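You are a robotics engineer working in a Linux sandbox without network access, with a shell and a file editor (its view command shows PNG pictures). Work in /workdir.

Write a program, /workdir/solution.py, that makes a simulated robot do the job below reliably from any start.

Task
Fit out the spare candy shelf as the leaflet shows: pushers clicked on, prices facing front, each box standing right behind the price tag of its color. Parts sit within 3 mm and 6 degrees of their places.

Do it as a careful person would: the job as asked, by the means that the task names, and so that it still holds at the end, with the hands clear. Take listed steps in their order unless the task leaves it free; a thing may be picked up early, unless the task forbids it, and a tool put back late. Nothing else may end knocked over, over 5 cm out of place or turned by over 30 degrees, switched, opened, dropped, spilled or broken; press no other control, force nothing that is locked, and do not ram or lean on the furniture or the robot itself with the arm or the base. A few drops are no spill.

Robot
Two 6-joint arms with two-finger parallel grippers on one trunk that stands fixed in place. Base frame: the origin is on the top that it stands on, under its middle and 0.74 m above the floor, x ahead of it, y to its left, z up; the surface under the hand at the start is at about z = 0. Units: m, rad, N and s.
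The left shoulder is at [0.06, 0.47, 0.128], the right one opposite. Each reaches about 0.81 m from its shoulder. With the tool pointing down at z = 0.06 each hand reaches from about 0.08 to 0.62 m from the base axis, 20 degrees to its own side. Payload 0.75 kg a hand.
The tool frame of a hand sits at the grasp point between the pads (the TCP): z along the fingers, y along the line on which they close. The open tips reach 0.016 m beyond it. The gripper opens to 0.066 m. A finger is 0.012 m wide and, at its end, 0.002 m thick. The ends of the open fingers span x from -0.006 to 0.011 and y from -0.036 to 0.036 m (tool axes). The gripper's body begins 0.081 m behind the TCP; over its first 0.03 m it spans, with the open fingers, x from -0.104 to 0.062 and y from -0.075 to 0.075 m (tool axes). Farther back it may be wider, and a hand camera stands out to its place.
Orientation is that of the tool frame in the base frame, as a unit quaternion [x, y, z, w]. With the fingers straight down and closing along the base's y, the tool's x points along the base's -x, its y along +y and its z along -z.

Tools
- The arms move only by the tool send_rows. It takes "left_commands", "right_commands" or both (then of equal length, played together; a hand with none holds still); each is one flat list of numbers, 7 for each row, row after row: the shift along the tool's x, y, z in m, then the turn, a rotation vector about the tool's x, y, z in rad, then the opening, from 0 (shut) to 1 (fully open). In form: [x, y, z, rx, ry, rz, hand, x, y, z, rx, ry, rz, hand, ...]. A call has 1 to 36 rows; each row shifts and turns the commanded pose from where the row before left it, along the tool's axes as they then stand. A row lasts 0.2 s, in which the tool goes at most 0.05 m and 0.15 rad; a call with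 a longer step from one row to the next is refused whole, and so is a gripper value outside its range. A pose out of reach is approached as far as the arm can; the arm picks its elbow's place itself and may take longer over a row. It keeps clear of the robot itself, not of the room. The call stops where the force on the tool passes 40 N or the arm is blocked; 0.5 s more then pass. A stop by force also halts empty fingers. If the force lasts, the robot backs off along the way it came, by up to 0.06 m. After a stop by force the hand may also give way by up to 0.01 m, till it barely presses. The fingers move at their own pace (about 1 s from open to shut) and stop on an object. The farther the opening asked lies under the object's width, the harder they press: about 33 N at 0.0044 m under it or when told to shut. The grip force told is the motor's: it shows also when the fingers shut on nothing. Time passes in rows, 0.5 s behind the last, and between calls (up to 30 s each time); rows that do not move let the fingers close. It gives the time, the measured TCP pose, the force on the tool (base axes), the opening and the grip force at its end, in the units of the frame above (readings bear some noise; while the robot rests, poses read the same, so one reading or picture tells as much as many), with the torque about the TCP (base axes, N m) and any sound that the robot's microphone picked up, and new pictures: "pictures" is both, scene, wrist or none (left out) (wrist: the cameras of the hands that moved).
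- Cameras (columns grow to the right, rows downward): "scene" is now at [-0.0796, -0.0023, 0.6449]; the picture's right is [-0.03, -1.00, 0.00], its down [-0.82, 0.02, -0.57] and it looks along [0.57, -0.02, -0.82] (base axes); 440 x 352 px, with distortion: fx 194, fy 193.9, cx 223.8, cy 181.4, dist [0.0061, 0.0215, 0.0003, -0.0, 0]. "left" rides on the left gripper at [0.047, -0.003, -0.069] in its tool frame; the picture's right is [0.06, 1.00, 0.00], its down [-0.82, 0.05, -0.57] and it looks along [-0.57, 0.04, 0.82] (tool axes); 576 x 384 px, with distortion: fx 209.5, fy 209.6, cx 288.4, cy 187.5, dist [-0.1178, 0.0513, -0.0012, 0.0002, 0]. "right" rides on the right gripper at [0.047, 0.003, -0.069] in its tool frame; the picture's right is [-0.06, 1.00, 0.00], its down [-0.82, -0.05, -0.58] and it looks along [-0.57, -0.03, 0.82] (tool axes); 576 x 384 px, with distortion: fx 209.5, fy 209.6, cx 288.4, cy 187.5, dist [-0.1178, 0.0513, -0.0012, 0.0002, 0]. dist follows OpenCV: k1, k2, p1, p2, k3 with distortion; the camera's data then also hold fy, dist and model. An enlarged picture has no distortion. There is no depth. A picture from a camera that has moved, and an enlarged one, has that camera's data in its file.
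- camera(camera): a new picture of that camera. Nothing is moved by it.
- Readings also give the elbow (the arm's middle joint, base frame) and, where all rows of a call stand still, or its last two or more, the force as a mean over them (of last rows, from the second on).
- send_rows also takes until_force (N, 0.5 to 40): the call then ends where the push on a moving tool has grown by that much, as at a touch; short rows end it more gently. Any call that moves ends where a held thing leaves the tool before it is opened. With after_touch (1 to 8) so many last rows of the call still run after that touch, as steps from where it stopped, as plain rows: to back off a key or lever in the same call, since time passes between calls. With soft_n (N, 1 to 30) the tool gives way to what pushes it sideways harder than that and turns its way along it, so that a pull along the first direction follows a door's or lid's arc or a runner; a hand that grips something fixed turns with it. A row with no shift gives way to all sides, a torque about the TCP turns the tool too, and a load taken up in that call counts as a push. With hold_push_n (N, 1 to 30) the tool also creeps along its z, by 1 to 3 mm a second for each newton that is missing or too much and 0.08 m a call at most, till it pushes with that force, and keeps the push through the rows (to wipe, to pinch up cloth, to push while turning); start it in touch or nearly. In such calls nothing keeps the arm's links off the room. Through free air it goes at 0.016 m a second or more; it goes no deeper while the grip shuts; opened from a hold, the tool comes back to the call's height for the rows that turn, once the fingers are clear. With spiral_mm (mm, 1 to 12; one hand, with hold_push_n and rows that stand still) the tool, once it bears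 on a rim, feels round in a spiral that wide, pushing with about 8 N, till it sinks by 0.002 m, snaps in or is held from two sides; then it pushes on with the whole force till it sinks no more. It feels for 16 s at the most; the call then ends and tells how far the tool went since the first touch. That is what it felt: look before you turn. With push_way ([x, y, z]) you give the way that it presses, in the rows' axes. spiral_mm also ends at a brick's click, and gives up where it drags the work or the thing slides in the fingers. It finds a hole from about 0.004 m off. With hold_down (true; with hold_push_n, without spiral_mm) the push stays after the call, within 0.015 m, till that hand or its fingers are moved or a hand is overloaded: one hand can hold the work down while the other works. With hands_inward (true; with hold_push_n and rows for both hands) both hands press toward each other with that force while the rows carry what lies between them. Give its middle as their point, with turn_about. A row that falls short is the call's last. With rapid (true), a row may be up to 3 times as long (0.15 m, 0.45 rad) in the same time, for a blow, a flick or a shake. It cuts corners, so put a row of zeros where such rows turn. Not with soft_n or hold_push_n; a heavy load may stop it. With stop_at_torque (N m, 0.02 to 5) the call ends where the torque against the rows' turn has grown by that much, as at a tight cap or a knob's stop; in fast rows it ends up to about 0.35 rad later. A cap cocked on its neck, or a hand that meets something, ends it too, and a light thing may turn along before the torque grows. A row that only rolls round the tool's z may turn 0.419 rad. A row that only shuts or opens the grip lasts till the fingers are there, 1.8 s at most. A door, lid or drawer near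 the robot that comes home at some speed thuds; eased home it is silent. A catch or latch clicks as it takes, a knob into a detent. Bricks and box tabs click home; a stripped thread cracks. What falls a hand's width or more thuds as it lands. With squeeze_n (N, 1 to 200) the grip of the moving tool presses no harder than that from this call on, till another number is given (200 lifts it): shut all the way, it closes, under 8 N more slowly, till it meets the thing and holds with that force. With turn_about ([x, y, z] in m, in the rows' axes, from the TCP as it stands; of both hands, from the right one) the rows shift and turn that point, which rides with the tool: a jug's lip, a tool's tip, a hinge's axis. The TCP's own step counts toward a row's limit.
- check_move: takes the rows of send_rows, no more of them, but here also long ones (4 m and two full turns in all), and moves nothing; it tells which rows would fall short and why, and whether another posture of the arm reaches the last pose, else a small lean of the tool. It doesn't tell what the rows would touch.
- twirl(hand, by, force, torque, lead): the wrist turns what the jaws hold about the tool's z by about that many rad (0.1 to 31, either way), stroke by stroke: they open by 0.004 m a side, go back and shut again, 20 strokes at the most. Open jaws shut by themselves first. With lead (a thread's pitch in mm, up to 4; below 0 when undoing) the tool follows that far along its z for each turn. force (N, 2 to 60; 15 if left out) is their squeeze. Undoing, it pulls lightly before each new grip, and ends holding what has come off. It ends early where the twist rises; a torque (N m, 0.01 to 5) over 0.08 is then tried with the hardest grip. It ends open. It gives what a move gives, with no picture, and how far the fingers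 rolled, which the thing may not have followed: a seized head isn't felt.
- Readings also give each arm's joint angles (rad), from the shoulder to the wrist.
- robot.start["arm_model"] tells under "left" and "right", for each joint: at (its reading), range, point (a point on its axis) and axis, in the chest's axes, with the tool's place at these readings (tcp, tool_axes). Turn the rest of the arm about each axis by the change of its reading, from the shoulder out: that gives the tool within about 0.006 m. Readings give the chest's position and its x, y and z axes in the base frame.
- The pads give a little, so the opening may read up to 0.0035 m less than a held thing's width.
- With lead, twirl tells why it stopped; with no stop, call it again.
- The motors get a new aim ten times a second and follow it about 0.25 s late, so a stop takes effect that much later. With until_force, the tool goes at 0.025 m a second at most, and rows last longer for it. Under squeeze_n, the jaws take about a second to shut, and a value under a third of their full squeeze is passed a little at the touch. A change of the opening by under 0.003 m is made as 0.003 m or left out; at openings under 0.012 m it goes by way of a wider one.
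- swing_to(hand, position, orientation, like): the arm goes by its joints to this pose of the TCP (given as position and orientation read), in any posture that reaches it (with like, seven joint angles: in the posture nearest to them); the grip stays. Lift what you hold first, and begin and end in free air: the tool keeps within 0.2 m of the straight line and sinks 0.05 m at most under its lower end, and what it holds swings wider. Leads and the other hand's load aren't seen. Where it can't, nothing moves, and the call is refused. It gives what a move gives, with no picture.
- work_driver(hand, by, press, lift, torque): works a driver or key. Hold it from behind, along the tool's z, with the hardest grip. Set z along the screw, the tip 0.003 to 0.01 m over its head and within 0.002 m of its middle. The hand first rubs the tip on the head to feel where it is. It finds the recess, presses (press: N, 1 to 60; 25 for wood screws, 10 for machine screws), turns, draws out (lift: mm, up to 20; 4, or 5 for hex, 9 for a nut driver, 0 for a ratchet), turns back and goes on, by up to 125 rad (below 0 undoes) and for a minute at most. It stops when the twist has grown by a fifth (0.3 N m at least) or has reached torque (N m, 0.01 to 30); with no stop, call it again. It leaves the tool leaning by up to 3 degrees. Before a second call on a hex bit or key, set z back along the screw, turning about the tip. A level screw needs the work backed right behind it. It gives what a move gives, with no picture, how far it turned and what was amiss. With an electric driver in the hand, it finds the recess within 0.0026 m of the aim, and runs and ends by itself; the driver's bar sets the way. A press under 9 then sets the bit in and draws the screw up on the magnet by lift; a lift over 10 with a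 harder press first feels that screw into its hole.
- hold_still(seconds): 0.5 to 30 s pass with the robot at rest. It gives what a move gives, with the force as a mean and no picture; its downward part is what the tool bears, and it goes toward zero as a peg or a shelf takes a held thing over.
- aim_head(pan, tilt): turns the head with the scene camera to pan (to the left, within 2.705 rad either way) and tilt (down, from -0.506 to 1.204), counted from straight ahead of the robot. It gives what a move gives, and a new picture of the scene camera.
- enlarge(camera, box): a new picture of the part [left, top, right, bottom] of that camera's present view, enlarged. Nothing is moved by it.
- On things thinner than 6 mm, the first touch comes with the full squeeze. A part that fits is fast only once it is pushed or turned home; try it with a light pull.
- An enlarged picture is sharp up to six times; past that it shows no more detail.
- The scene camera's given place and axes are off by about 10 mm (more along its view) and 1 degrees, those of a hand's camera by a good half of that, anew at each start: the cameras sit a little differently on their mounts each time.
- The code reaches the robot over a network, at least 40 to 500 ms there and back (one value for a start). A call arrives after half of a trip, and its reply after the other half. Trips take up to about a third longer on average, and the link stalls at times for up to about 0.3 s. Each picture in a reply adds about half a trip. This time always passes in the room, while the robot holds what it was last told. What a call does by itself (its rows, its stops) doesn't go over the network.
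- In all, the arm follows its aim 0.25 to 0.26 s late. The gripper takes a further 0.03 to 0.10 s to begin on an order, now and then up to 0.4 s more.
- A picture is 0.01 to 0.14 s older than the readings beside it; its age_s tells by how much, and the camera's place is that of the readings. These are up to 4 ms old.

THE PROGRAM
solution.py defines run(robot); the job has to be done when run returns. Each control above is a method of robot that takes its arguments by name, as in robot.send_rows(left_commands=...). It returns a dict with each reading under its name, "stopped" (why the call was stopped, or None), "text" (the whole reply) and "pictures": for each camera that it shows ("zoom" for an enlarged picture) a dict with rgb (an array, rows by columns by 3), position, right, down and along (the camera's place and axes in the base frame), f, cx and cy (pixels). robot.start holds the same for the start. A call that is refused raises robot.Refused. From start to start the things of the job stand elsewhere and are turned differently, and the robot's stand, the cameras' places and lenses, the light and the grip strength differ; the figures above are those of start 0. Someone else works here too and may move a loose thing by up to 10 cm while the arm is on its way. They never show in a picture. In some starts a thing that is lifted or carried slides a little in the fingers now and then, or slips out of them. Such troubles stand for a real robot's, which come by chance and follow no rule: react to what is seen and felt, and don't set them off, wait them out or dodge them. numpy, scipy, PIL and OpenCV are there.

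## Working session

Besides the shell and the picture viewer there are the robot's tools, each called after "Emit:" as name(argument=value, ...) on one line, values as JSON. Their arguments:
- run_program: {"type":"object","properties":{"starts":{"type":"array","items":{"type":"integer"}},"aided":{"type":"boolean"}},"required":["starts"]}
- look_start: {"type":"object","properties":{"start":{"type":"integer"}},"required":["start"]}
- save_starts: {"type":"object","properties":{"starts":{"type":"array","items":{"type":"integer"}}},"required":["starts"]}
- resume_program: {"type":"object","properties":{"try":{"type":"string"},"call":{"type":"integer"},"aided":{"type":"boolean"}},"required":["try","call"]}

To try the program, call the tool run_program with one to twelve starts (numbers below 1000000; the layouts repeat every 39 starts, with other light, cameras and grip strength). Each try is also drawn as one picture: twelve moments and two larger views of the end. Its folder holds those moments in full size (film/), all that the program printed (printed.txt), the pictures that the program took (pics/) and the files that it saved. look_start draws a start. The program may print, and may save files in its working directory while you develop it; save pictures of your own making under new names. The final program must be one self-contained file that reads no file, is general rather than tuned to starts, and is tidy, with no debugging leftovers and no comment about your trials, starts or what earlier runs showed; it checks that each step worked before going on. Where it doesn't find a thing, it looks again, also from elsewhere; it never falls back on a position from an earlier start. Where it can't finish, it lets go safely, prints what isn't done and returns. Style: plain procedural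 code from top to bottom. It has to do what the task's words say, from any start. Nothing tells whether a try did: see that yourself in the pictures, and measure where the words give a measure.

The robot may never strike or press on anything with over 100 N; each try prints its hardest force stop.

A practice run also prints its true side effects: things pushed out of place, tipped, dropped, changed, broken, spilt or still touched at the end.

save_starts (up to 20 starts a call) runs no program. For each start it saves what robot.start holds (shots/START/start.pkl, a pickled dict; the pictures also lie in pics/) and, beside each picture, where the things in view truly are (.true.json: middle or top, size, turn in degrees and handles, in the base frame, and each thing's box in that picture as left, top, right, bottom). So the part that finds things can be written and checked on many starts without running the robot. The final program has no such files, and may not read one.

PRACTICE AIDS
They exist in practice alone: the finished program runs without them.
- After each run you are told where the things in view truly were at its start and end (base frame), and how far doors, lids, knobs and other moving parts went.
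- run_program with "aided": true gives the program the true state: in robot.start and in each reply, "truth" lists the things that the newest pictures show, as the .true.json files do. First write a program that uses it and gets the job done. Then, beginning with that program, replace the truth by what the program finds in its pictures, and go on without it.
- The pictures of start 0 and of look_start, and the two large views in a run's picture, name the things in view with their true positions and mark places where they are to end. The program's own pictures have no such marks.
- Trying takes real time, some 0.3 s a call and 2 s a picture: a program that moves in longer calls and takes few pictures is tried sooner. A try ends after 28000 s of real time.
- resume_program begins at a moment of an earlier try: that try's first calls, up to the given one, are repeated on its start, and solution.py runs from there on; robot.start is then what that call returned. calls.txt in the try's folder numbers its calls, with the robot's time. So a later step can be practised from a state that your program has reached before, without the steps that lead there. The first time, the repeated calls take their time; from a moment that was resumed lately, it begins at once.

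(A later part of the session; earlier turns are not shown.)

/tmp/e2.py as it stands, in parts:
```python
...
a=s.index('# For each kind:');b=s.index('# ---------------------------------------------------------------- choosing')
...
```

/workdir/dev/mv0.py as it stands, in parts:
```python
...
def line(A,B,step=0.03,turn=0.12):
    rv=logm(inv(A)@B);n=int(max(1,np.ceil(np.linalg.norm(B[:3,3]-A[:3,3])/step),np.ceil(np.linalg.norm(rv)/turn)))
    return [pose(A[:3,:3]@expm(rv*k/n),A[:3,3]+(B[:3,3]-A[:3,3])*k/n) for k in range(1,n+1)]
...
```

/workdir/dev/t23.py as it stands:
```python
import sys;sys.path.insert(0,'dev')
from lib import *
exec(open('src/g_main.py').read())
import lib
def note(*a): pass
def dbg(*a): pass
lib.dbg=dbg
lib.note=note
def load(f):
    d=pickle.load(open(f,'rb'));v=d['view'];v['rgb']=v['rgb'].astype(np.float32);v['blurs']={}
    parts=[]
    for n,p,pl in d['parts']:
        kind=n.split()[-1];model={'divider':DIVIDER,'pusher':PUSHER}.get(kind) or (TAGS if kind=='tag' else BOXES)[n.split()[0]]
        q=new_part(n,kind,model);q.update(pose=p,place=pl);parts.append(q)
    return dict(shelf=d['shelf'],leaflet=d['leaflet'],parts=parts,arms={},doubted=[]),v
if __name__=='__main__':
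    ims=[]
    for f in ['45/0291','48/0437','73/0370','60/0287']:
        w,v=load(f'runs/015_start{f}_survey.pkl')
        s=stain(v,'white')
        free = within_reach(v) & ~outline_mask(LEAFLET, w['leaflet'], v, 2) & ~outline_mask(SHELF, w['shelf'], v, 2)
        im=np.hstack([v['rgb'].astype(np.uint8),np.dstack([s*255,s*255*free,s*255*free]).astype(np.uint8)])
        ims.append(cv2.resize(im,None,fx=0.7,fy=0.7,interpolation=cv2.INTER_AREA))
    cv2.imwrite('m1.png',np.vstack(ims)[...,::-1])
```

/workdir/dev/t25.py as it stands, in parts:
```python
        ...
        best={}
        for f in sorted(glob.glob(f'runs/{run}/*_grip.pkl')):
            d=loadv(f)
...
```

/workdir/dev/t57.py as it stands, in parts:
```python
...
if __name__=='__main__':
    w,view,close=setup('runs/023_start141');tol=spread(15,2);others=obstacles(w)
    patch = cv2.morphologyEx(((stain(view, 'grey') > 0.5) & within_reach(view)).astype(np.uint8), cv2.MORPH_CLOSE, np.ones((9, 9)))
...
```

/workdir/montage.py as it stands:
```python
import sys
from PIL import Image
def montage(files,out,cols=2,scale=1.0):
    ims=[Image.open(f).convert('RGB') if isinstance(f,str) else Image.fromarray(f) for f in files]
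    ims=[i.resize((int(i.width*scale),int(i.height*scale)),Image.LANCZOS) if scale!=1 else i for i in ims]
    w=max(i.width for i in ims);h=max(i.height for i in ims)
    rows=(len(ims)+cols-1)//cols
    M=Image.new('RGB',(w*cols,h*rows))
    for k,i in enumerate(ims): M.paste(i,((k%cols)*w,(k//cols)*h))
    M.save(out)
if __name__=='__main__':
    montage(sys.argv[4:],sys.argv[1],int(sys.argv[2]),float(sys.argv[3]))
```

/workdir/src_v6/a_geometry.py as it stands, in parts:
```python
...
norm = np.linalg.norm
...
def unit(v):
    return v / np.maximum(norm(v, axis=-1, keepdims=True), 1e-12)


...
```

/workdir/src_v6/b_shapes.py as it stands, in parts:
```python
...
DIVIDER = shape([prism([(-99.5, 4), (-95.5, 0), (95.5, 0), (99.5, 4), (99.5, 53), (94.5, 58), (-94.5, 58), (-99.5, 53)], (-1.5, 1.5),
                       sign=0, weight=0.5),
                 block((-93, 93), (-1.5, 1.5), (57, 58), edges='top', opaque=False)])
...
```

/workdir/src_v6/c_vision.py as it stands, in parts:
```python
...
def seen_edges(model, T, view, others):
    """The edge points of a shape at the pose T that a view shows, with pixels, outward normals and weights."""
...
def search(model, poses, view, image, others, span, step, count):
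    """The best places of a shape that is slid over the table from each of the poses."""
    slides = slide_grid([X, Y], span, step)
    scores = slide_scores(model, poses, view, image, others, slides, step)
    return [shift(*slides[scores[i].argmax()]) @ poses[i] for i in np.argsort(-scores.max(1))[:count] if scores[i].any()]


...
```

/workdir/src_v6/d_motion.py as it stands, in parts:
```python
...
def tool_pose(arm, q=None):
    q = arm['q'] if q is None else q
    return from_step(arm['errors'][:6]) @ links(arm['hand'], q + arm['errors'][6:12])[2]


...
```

```bash
cd /workdir && awk '/PLAN divider/{n++} n==1' runs/025_start136/log.txt | grep -v "view " | cut -c1-150 | head -90; python3 montage.py m1.png 1 1 runs/025_start161/0167_grip.jpg runs/025_start161/0178_grip.jpg runs/025_start161/018*_grip.jpg
```

```text
PLAN divider 1.7 [('left', 34)] 178.7
   0080_take divider like 0.78 moved [-2.5  0.6  1.2  0.9  0.1 -0.6] 185.4
   0084_take divider like 0.81 moved [-4.6  0.6  1.5  0.6  0.5  0.1] 190.5
   closed 0.002 [ 0.5 -0.8  0.4 -0.  -0.3 -0.1]
    shelf 0.82 [0. 0. 0.]
   0096_grip divider like 0.58 moved [-1.4 -0.9  3.7 -0.2 -1.   0. ] 214.2
    shelf 0.82 [ 0. -0. -0.]
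   0105_grip divider like 0.59 moved [ 0.4  0.2  0.   0.2  0.  -0.1] 223.9
     lower [-0.3  0.2  0.2  0.   0.1] z 45.8 [-1.6  4.2 -0.6] 
     lower [-0.3  0.9  0.6  0.2  0.1] z 43.1 [-4.2  9.9 -2.4] 
     lower [ 0.2 -0.7  0.7  0.2  0.1] z 41.0 [-3.4  8.9 -1.6] 
     lower [ 0.5 -1.   0.6  0.1  0.1] z 39.1 [ 3.1 -5.8  0.5] 
     lower [ 0.3 -0.   0.7  0.2  0. ] z 37.6 [ 3.4 -6.7  0.5] 
     lower [-0.3  0.2  0.6  0.2 -0. ] z 35.1 [ 3.8 -6.8  0.7] 
     lower [-0.3  0.1  0.5  0.2 -0.1] z 32.8 [ 2.6 -6.6  0.7] 
     lower [-0.5  0.6  0.5  0.2 -0.1] z 30.3 [ 1.9 -5.2  0.2] 
     lower [-0.3 -0.5  0.2  0.1 -0.2] z 29.0 [ 1.4 -4.1  1.2] 
     lower [-0.4 -0.5  0.1  0.  -0.2] z 27.3 [ 1.4 -4.3  1.4] 
     lower [-0.4 -0.4 -0.   0.  -0.2] z 25.1 [ 1.1 -3.4  1.5] 
     lower [ 0.9 -0.5 -0.1 -0.1 -0.2] z 24.9 [ 0.2 -2.3  2. ] 
     lower [ 0.5  0.4 -0.1 -0.1 -0.2] z 21.6 [ 0.8 -3.2  1.5] 
     lower [ 0.2  0.5 -0.2 -0.  -0.2] z 20.1 [ 0.2 -2.   2.5] 
     lower [ 0.4  0.4 -0.2 -0.  -0.2] z 20.1 [-1.2  0.7  3.6] 
     lower [ 0.5  0.3 -0.2 -0.  -0.2] z 20.0 [-1.2  0.4  4.5] 
    shelf 0.82 [-0.  0. -0.]
   0126_grip divider like 0.59 moved [ 6.8  0.6  0.4  0.6  0.1 -0.1] 248.5
   NOT IN [ 8.4  0.1 15.9  0.3 -9.1 -0.1]
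    shelf 0.81 [-4.2 -0.6  0.9]
   0137_grip divider like 0.55 moved [-2.8 -0.9  0.2 -0.3  1.   0.3] 259.8
    shelf 0.82 [-0.1  0.   0. ]
   0146_grip divider like 0.60 moved [ 0.8  0.2 -0.6 -0.2  0.1 -0.1] 271.4
     lower [-0.1  0.8 -0.  -0.2  0.2] z 45.1 [ 1.6 -1.9  1.8] 
     lower [-0.1  0.9  0.1 -0.1  0.1] z 43.2 [-0.1 -0.1  1.8] 
     lower [ 0.7 -0.2 -0.1 -0.2  0.1] z 41.3 [-0.1 -1.2  1.4] 
     lower [-1.   0.   0.1 -0.2  0.1] z 38.7 [ 1.2 -1.3  1.1] 
     lower [-0.5 -0.1 -0.  -0.2  0. ] z 38.4 [-0.7  0.1  1.2] 
     lower [-0.5 -0.1 -0.  -0.2 -0. ] z 38.1 [-1.1  0.8  1.9] 
     lower [ 0.1 -0.5 -0.1 -0.2 -0. ] z 37.2 [-2.   2.4  2.8] 
     lower [ 0.4 -0.8 -0.3 -0.2 -0.1] z 36.8 [ 0.3 -2.1  3.9] 
     lower [ 1.  -0.5 -0.3 -0.2 -0. ] z 35.9 [ 0.8 -3.7  3.7] 
     lower [ 1.6 -0.7 -0.3 -0.3  0. ] z 35.2 [ 1.5 -1.4  3.2] 
     lower [ 1.   0.1 -0.2 -0.3  0.1] z 32.8 [ 3.  -3.9  3.6] 
     lower [ 0.4  0.7 -0.2 -0.3  0.2] z 30.5 [ 3.1 -4.   3.5] 
     lower [ 0.1  0.7 -0.3 -0.3  0.1] z 28.0 [ 2.5 -3.1  3.8] 
     lower [-0.3  0.7 -0.2 -0.2  0.1] z 25.2 [0.1 2.1 3.2] 
     lower [ 0.2  0.1 -0.2 -0.2  0. ] z 23.3 [0.  2.6 3.2] 
     lower [-0.1  0.4  0.  -0.1 -0. ] z 20.8 [-0.7  4.9  2.3] 
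     lower [-0.1  0.5  0.2 -0.1  0.1] z 18.7 [-1.7  6.9  1.9] 
    shelf 0.80 [-0. -0. -0.]
   0167_grip divider like 0.59 moved [ -2.7   0.6  -1.5   0.2 -11.6   0. ] 296.5
   NOT IN [-12.6   0.1  13.    0.4   2.5   0.1]
    shelf 0.81 [ 8.4  1.3 -1.5]
   0177_grip divider like 0.65 moved [-0.1  0.9 -0.  -0.4 -1.   0.4] 307.2
    shelf 0.82 [0.1 0.  0. ]
   0186_grip divider like 0.57 moved [ 0.6 -1.1 -0.2 -0.3  0.  -0.5] 319.8
     lower [0.2 0.4 0.1 0.1 0.8] z 45.2 [-1.3  5.  -0.9] 
     lower [ 0.4 -0.9 -0.1 -0.   0.8] z 45.0 [-0.2  2.4  0.7] 
     lower [ 0.3 -0.4  0.1  0.   0.8] z 43.4 [-2.4  5.1 -0.7] 
     lower [ 0.2 -0.8  0.2  0.1  0.7] z 40.8 [-1.7  5.3 -0.1] 
     lower [-1.   1.2  0.4  0.2  0.6] z 37.2 [ 3.  -6.4  0.1] 
     lower [-0.4  0.2  0.1  0.1  0.6] z 35.3 [ 2.2 -4.8  0.8] 
     lower [-0.1  0.2  0.1  0.   0.6] z 34.5 [-1.7  4.9 -0. ] 
     lower [-0.5  0.5  0.3  0.1  0.5] z 31.5 [-1.9  6.5 -0.6] 
     lower [-0.1  0.3  0.5  0.2  0.6] z 29.5 [-3.6  9.6 -1.4] 
     lower [ 0.3 -0.1  0.5  0.1  0.6] z 29.0 [-2.4  8.1 -0.6] 
     lower [ 0.1 -0.3  0.3  0.1  0.4] z 27.0 [ 2.1 -4.3  0.5] 
     lower [-0.  -0.2  0.3  0.1  0.3] z 25.8 [ 1.4 -5.3  0.4] 
     lower [ 0.3 -0.1  0.1  0.1  0.2] z 23.7 [ 1.8 -6.2  0.3] 
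     lower [ 0.  -0.3 -0.1  0.1  0. ] z 21.8 [ 1.6 -4.2  1. ] 
     lower [-0.  -0.2 -0.2  0.1 -0. ] z 20.0 [ 1.1 -4.6  1.2] 
     lower [ 0.4 -0.5 -0.3  0.1 -0.1] z 19.5 [ 1.2 -4.6  3.8] 
     lower [ 0.5 -0.4 -0.4  0.  -0.2] z 18.2 [ 2.  -5.   3.6] 
    shelf 0.80 [ 0. -0. -0.]
   0207_grip divider like 0.62 moved [ 0.4  0.4  0.3  0.6 -1.2  0.1] 344.9
    shelf 0.81 [-0. -0.  0.]
   0214_done divider like 0.73 off [ 0.1 -0.  -0.1  0.   0.  -0. ] 352.1
    shelf 0.80 [-0. -0. -0.]
   0219_stock divider like 0.89 off [ 0.1 -0.  -0.1  0.   0.4 -0. ] 367.4Traceback (most recent call last):
  File "/workdir/montage.py", line 12, in <module>
    montage(sys.argv[4:],sys.argv[1],int(sys.argv[2]),float(sys.argv[3]))
    ~~~~~~~^^^^^^^^^^^^^^^^^^^^^^^^^^^^^^^^^^^^^^^^^^^^^^^^^^^^^^^^^^^^^^
  File "/workdir/montage.py", line 4, in montage
    ims=[Image.open(f).convert('RGB') if isinstance(f,str) else Image.fromarray(f) for f in files]
         ~~~~~~~~~~^^^
    fp = builtins.open(filename, "rb")
FileNotFoundError: [Errno 2] No such file or directory: 'runs/025_start161/018*_grip.jpg'
```

View /workdir/m1.png

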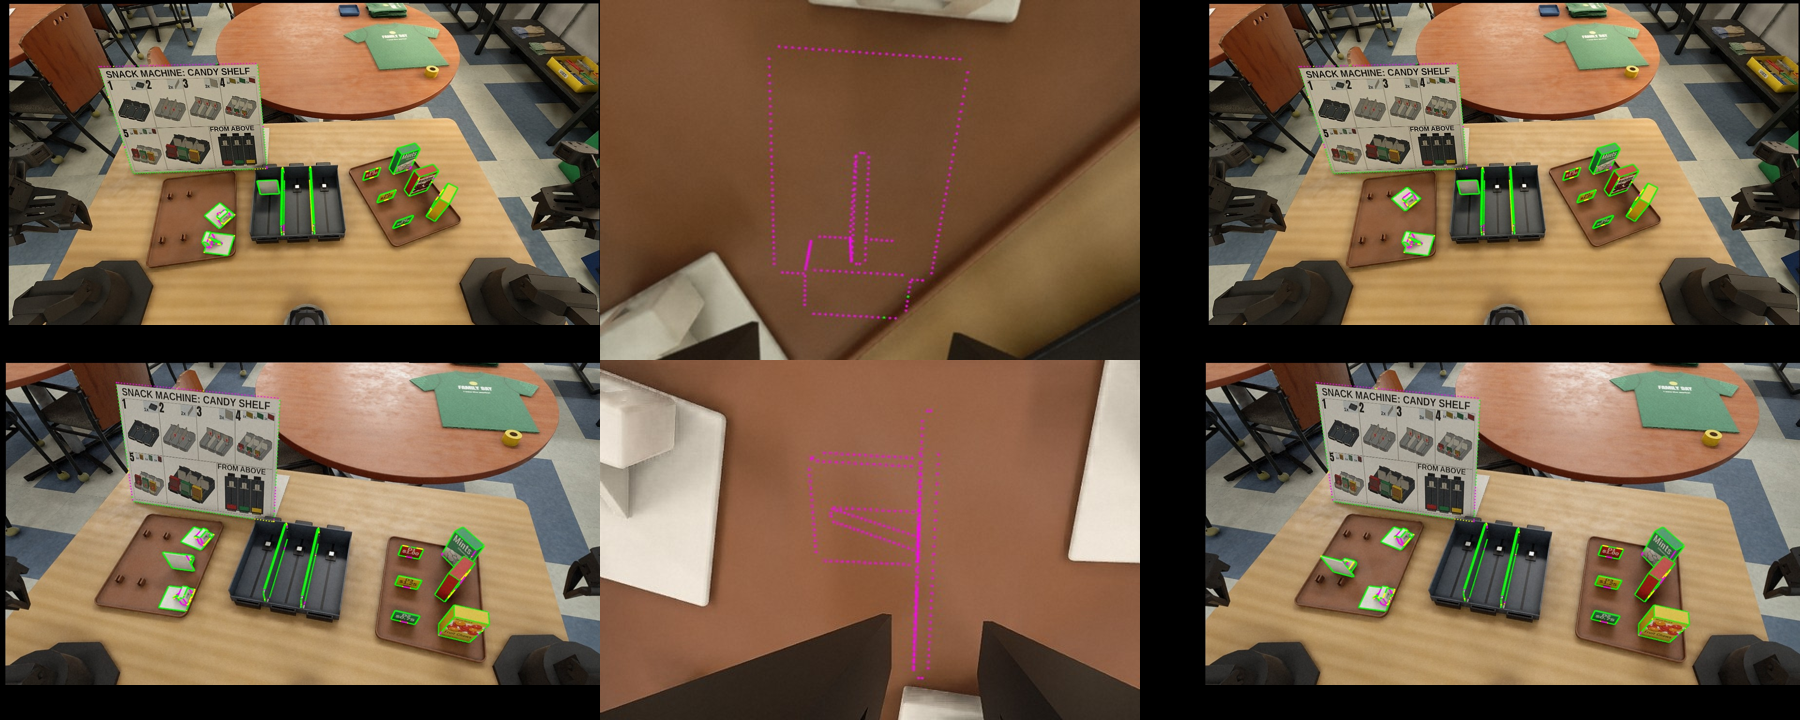

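```bash
cd /workdir && python3 montage.py m1.png 1 1 runs/025_start161/0167_grip.jpg runs/025_start161/0178_grip.jpg runs/025_start136/0105_grip.jpg runs/025_start136/0126_grip.jpg runs/025_start136/0167_grip.jpg
```

```text
(no output)
```

View /workdir/m1.png

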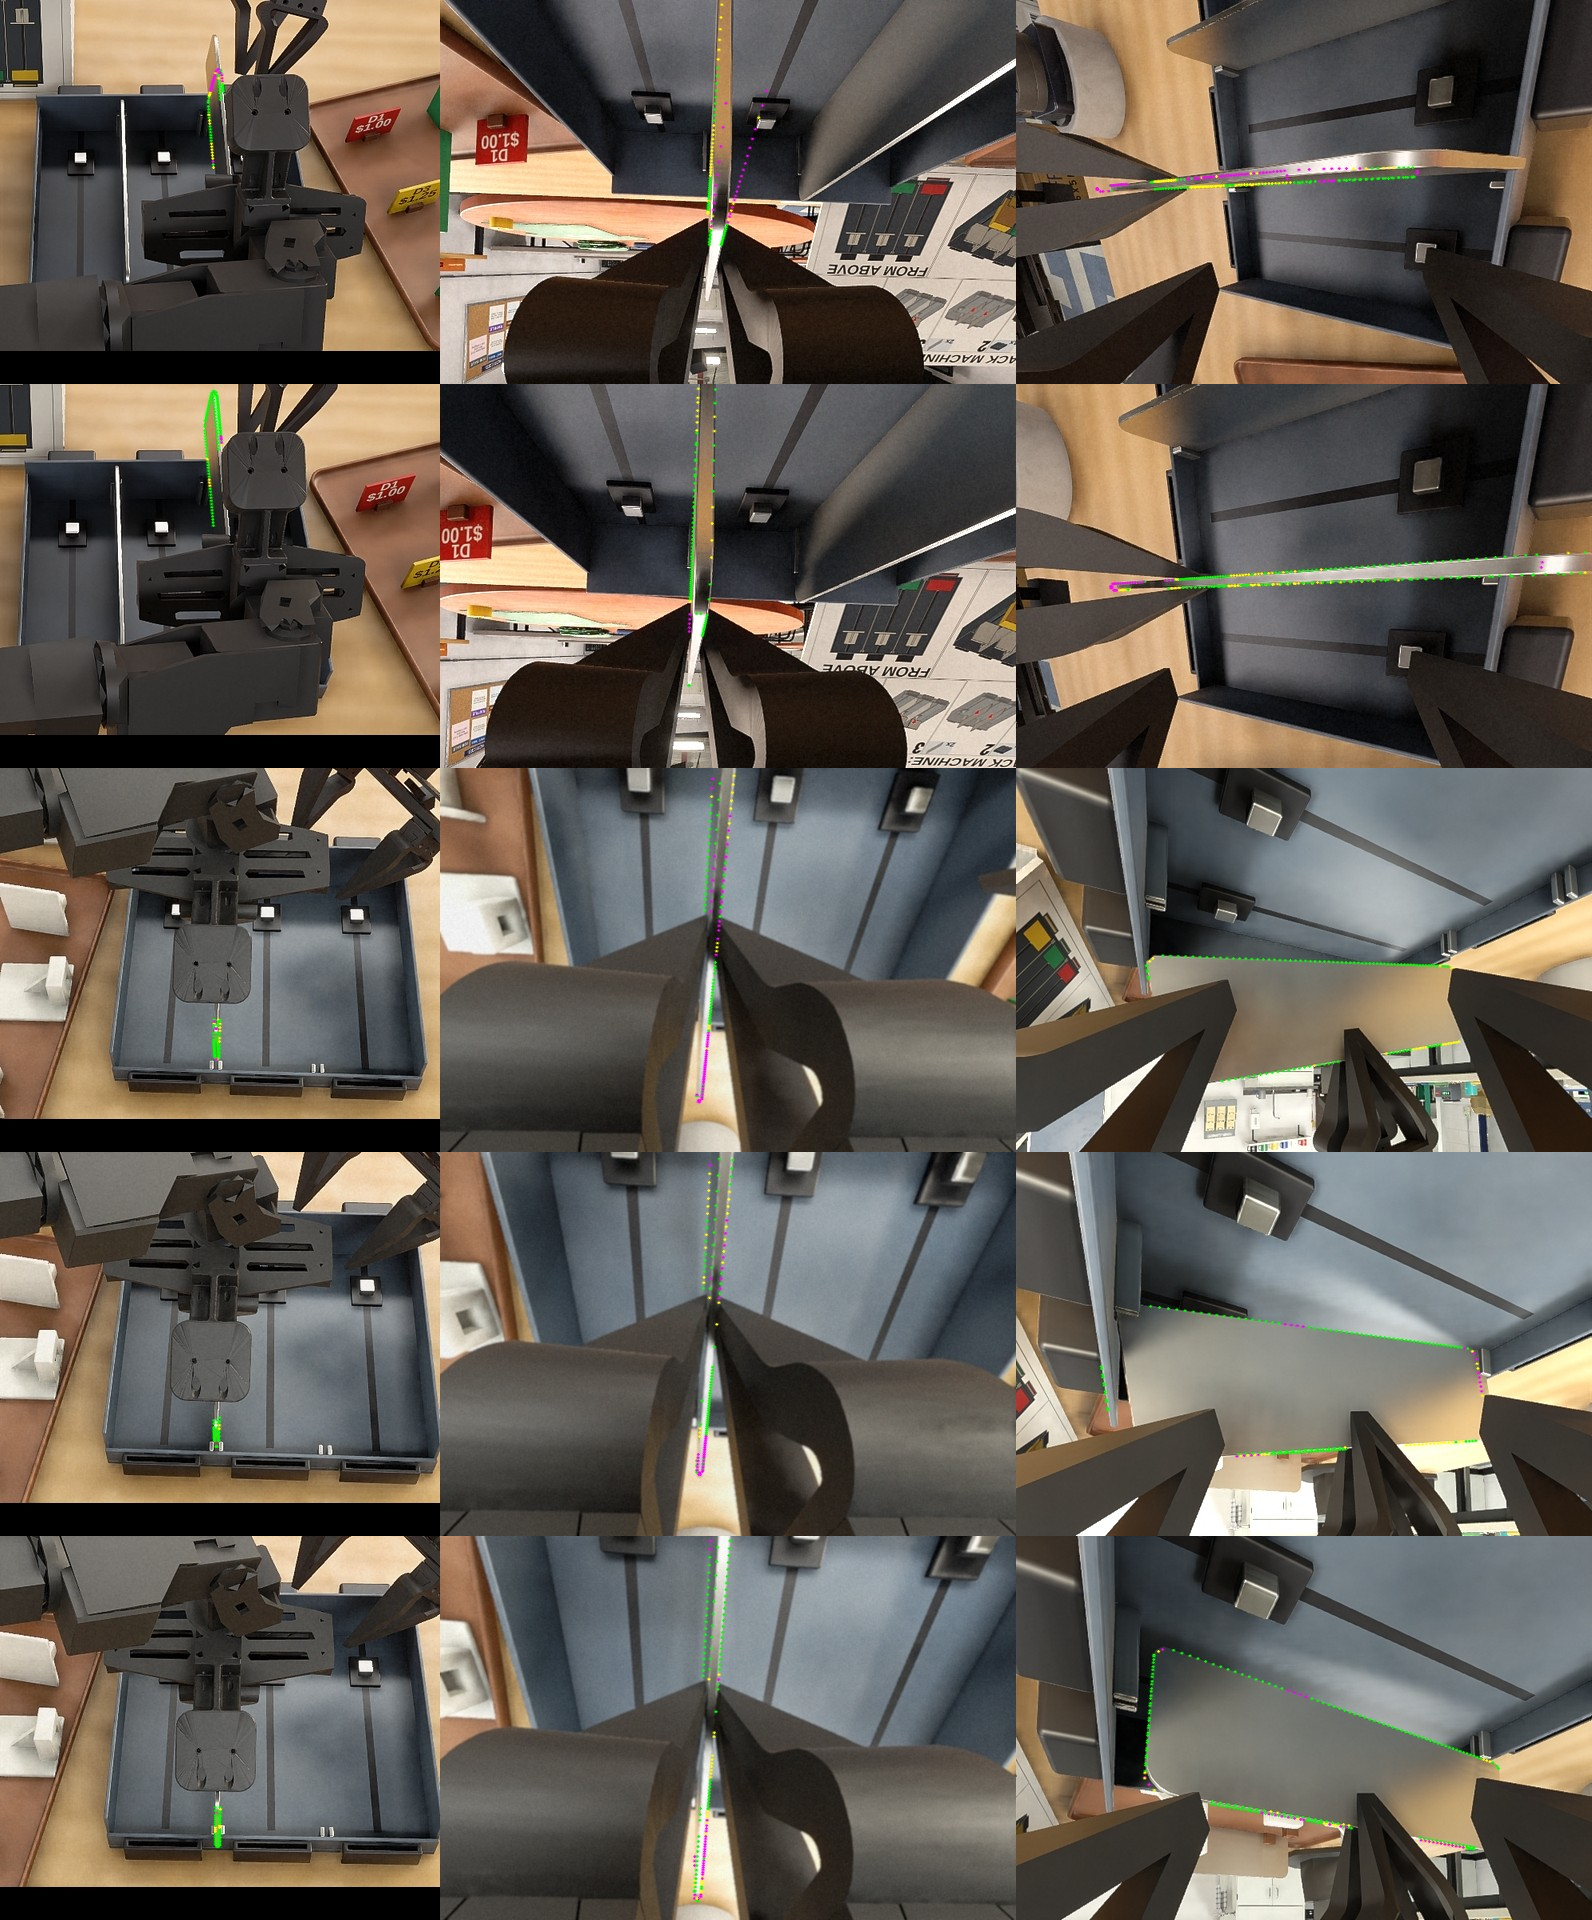

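```bash
cd /workdir && cat > dev/t68.py <<'E'
from t25 import *
import re,collections
K=collections.defaultdict(list)
for run in sorted(glob.glob('runs/02[135]_*')):
    if run=='runs/023_start141':continue
    log=open(run+'/log.txt').read();line=[]
    for f in sorted(glob.glob(run+'/*_grip.pkl')):
        d=pickle.load(open(f,'rb'))
        if len(d['views'])<3:continue
        hi=[a['holds'] for a in d['arms'].values()].index(True);a=list(d['arms'].values())[hi];v=d['views'][2-hi]
        side=abs(unit(v['T'][:3,3]-tool_pose(a)[:3,3])@tool_pose(a)[:3,1]);K[d['kind']].append(side)
        if d['kind']=='divider':
            e=seen_edges(DIVIDER,d['T'],v,d['others']);p=e['points']
            m=re.search(f[-13:-4]+r' divider like ([\d.]+) moved \[(.*?)\]',log);mv=np.array(m[2].split(),float)
            line.append('%s s%.1f e%d/%d L%s %.0f'%(f[-12:-9],side,(p[:,0]<-.095).sum(),(p[:,0]>.095).sum(),m[1][1:],norm(mv[:3])))
    print(run[5:],' | '.join(line))
for k,v in K.items():print(k,np.histogram(v,np.arange(0,1.01,.1))[0])
E
python3 dev/t68.py | cut -c1-260
```

```text
021_start117 077 s0.8 e20/0 L.59 3 | 085 s0.8 e20/20 L.66 0 | 110 s0.8 e14/34 L.60 0 | 146 s1.0 e2/0 L.82 7 | 157 s1.0 e14/7 L.81 1 | 179 s0.9 e12/15 L.75 0
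021_start118 084 s0.8 e20/0 L.47 1 | 096 s0.8 e20/11 L.58 3 | 119 s0.8 e14/13 L.57 0 | 153 s0.8 e20/0 L.56 3 | 162 s0.8 e20/12 L.60 1 | 187 s0.7 e14/16 L.64 0
021_start121 078 s0.8 e12/0 L.53 7 | 087 s0.8 e13/10 L.59 1 | 116 s0.8 e14/16 L.64 1 | 151 s1.0 e20/20 L.63 5 | 161 s1.0 e20/20 L.63 1 | 190 s0.9 e12/20 L.67 0
021_start122 090 s0.9 e20/2 L.60 7 | 098 s0.8 e20/26 L.66 0 | 122 s0.8 e14/36 L.58 1 | 156 s0.0 e6/40 L.61 1 | 167 s0.0 e5/40 L.63 1 | 188 s0.0 e7/33 L.70 1 | 194 s0.0 e9/38 L.69 1 | 207 s0.0 e5/13 L.65 2
021_start123 087 s0.8 e20/10 L.60 2 | 095 s0.8 e20/19 L.58 0 | 116 s0.8 e14/12 L.51 0 | 150 s0.8 e1/2 L.60 2 | 164 s0.8 e12/16 L.56 3 | 186 s0.7 e14/14 L.59 1
021_start124 087 s0.8 e0/1 L.63 9 | 095 s0.7 e8/13 L.59 1 | 117 s0.8 e12/18 L.58 4 | 124 s0.8 e11/17 L.58 0 | 138 s0.8 e11/15 L.54 0 | 173 s0.1 e5/22 L.59 10 | 181 s0.1 e2/22 L.63 1 | 207 s0.1 e0/17 L.71 0 | 216 s0.1 e0/20 L.74 0 | 230 s0.1 e0/12 L.67 3
021_start125 079 s0.7 e20/0 L.57 8 | 087 s0.8 e20/13 L.59 0 | 106 s0.7 e14/13 L.59 0 | 141 s0.7 e20/2 L.51 3 | 149 s0.7 e20/15 L.55 1 | 170 s0.7 e14/13 L.68 1
021_start126 078 s0.9 e20/20 L.64 5 | 086 s0.9 e20/22 L.59 0 | 109 s0.8 e14/14 L.53 0 | 144 s0.9 e6/0 L.52 9 | 156 s0.9 e5/6 L.50 3 | 176 s0.9 e7/15 L.54 1
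021_start127 083 s0.8 e20/0 L.65 4 | 095 s0.9 e15/6 L.67 1 | 116 s0.8 e14/26 L.65 1 | 150 s1.0 e0/0 L.64 3 | 159 s1.0 e11/2 L.66 5 | 182 s0.9 e12/9 L.75 1
021_start128 082 s0.5 e20/0 L.66 4 | 090 s0.5 e20/13 L.65 0 | 114 s0.5 e14/11 L.61 1 | 149 s0.7 e20/2 L.64 8 | 157 s0.7 e20/15 L.62 0 | 181 s0.7 e14/13 L.65 0
021_start129 083 s0.8 e20/0 L.63 6 | 091 s0.8 e20/13 L.57 1 | 113 s0.8 e14/17 L.52 0 | 164 s0.8 e0/0 L.71 10 | 172 s0.8 e9/10 L.74 1 | 198 s0.8 e12/19 L.76 0
021_start130 083 s0.9 e20/17 L.56 5 | 091 s0.9 e20/20 L.55 1 | 112 s0.9 e14/19 L.48 0 | 146 s1.0 e2/0 L.81 8 | 155 s1.0 e14/8 L.78 0 | 179 s0.9 e12/16 L.70 1
023_start131 080 s0.8 e20/1 L.64 3 | 088 s0.8 e18/7 L.67 1 | 108 s0.8 e10/12 L.67 1 | 143 s1.0 e20/20 L.64 6 | 151 s0.9 e19/20 L.75 1 | 180 s0.9 e12/18 L.64 1
023_start132 083 s0.7 e20/0 L.58 9 | 092 s0.7 e20/12 L.63 0 | 110 s0.7 e14/13 L.63 0 | 144 s0.7 e20/6 L.62 6 | 155 s0.7 e20/13 L.61 1 | 183 s0.7 e14/12 L.64 1
023_start133 082 s0.8 e5/0 L.57 6 | 090 s0.8 e10/21 L.61 0 | 111 s0.8 e14/36 L.62 1 | 144 s1.0 e4/2 L.70 3 | 152 s1.0 e15/6 L.81 1 | 182 s0.9 e13/14 L.71 2
023_start134 075 s0.7 e20/0 L.74 1 | 087 s0.7 e20/10 L.80 0 | 110 s0.7 e15/11 L.79 0 | 118 s0.7 e17/10 L.76 1 | 129 s0.7 e14/12 L.80 0 | 186 s0.9 e11/2 L.73 6 | 194 s0.9 e20/15 L.66 1 | 220 s0.9 e14/17 L.67 1
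023_start136 075 s0.8 e13/0 L.56 4 | 084 s0.8 e3/10 L.58 6 | 103 s0.8 e2/6 L.54 7 | 113 s0.8 e0/7 L.52 11 | 133 s0.8 e4/13 L.57 1 | 168 s1.0 e20/20 L.70 4 | 177 s1.0 e20/20 L.67 1 | 197 s1.0 e14/18 L.62 1
023_start140 082 s0.9 e20/0 L.62 2 | 090 s0.9 e20/11 L.63 1 | 113 s0.9 e14/18 L.61 1 | 148 s0.9 e15/20 L.83 0 | 157 s0.9 e15/20 L.83 0 | 185 s0.8 e7/11 L.76 1
023_start142 081 s0.9 e20/22 L.57 4 | 089 s0.9 e20/22 L.55 0 | 112 s0.8 e14/15 L.48 0 | 147 s0.7 e20/0 L.59 2 | 155 s0.7 e9/9 L.56 0 | 183 s0.7 e5/10 L.53 1
023_start143 078 s0.8 e17/1 L.53 5 | 088 s0.8 e14/13 L.62 1 | 105 s0.8 e14/17 L.62 1 | 139 s1.0 e20/20 L.69 8 | 150 s1.0 e20/20 L.68 1 | 168 s1.0 e14/15 L.64 0
023_start144 086 s0.8 e20/2 L.56 6 | 094 s0.8 e17/13 L.60 3 | 112 s0.8 e14/15 L.50 1 | 147 s0.8 e20/5 L.61 10 | 156 s0.8 e17/14 L.56 0 | 179 s0.8 e14/13 L.58 0
023_start145 079 s0.9 e0/0 L.58 9 | 089 s0.9 e9/8 L.71 4 | 111 s0.9 e11/15 L.62 0 | 153 s0.9 e19/20 L.77 6 | 165 s0.9 e19/20 L.77 0 | 191 s0.9 e12/14 L.64 0
023_start148 082 s0.8 e20/7 L.55 5 | 091 s0.8 e20/18 L.57 0 | 110 s0.8 e14/13 L.60 1 | 143 s0.8 e8/2 L.54 4 | 151 s0.8 e16/26 L.65 1 | 175 s0.8 e14/32 L.64 0
025_start129 098 s0.8 e20/0 L.66 7 | 109 s0.8 e20/13 L.58 1 | 129 s0.8 e14/16 L.53 0 | 183 s0.6 e20/2 L.73 23 | 191 s0.7 e20/13 L.63 1 | 212 s0.7 e14/14 L.74 0 | 218 s0.7 e16/15 L.76 0 | 240 s0.7 e14/14 L.72 1
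025_start136 096 s0.8 e11/0 L.58 4 | 105 s0.8 e1/8 L.59 0 | 126 s0.8 e11/12 L.59 7 | 137 s0.8 e6/7 L.55 3 | 146 s0.8 e0/8 L.60 1 | 167 s0.8 e2/40 L.59 3 | 177 s0.8 e2/22 L.65 1 | 186 s0.8 e8/5 L.57 1 | 207 s0.8 e5/25 L.62 1 | 242 s1.0 e20/20 L.72 5 | 252 s1.0 
025_start141 102 s0.9 e20/20 L.56 4 | 117 s0.9 e20/20 L.55 0 | 140 s0.9 e14/19 L.47 1 | 174 s1.0 e20/20 L.67 13 | 183 s1.0 e20/20 L.71 0 | 204 s1.0 e14/13 L.64 0
025_start149 094 s0.9 e2/3 L.60 5 | 102 s0.8 e13/14 L.70 0 | 125 s0.8 e14/36 L.60 0 | 175 s0.8 e10/0 L.53 9 | 183 s0.8 e10/24 L.63 1 | 209 s0.7 e12/34 L.70 1
025_start151 099 s0.9 e20/13 L.65 5 | 107 s0.9 e20/22 L.63 0 | 129 s0.8 e14/14 L.57 0 | 163 s0.7 e20/2 L.53 4 | 171 s0.7 e20/14 L.57 1 | 193 s0.7 e14/13 L.60 1
025_start152 102 s0.8 e20/0 L.50 7 | 110 s0.8 e20/14 L.55 1 | 133 s0.8 e14/12 L.56 0 | 166 s0.8 e2/4 L.54 17 | 175 s0.8 e6/10 L.54 0 | 197 s0.8 e9/16 L.62 0
025_start156 093 s0.9 e3/2 L.54 1 | 101 s0.8 e14/15 L.60 1 | 125 s0.8 e14/34 L.64 1 | 160 s0.0 e1/22 L.59 10 | 169 s0.0 e7/40 L.69 1 | 186 s0.0 e14/24 L.71 3
025_start157 101 s0.8 e20/0 L.61 8 | 109 s0.8 e20/10 L.64 0 | 131 s0.8 e14/12 L.60 0 | 166 s0.8 e20/0 L.69 9 | 175 s0.8 e20/11 L.68 0 | 198 s0.8 e14/12 L.67 1
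025_start158 106 s0.6 e20/3 L.57 6 | 114 s0.6 e20/12 L.58 1 | 135 s0.6 e14/11 L.58 1 | 169 s0.7 e20/2 L.65 4 | 178 s0.7 e20/13 L.62 1 | 199 s0.7 e14/11 L.64 1
025_start159 101 s0.7 e20/1 L.56 6 | 113 s0.7 e18/13 L.60 1 | 133 s0.7 e14/12 L.57 0 | 168 s0.8 e4/7 L.54 7 | 177 s0.8 e13/16 L.58 1 | 198 s0.8 e14/18 L.64 0
025_start160 097 s0.8 e1/0 L.60 3 | 105 s0.8 e7/12 L.61 5 | 124 s0.8 e11/17 L.59 0 | 158 s0.0 e0/22 L.56 4 | 167 s0.0 e5/34 L.67 0 | 190 s0.0 e7/28 L.72 2
025_start161 097 s0.7 e20/5 L.44 8 | 108 s0.7 e20/16 L.61 2 | 132 s0.7 e14/13 L.63 0 | 167 s0.0 e3/40 L.30 25 | 178 s0.0 e4/4 L.64 32 | 195 s0.0 e5/40 L.70 0 | 211 s0.0 e5/34 L.66 0 | 228 s0.0 e5/40 L.68 1 | 237 s0.0 e4/40 L.73 1 | 268 s0.0 e5/32 L.76 0
divider [22  1  0  0  0  6  8 78 77 40]
pusher [ 0  0  0  6  7 10 10  4  2 10]
tag [ 0  0  0  0  0  0  5 30 32 10]
box [ 0  0  0  0  1  3 17 29 28  9]
```

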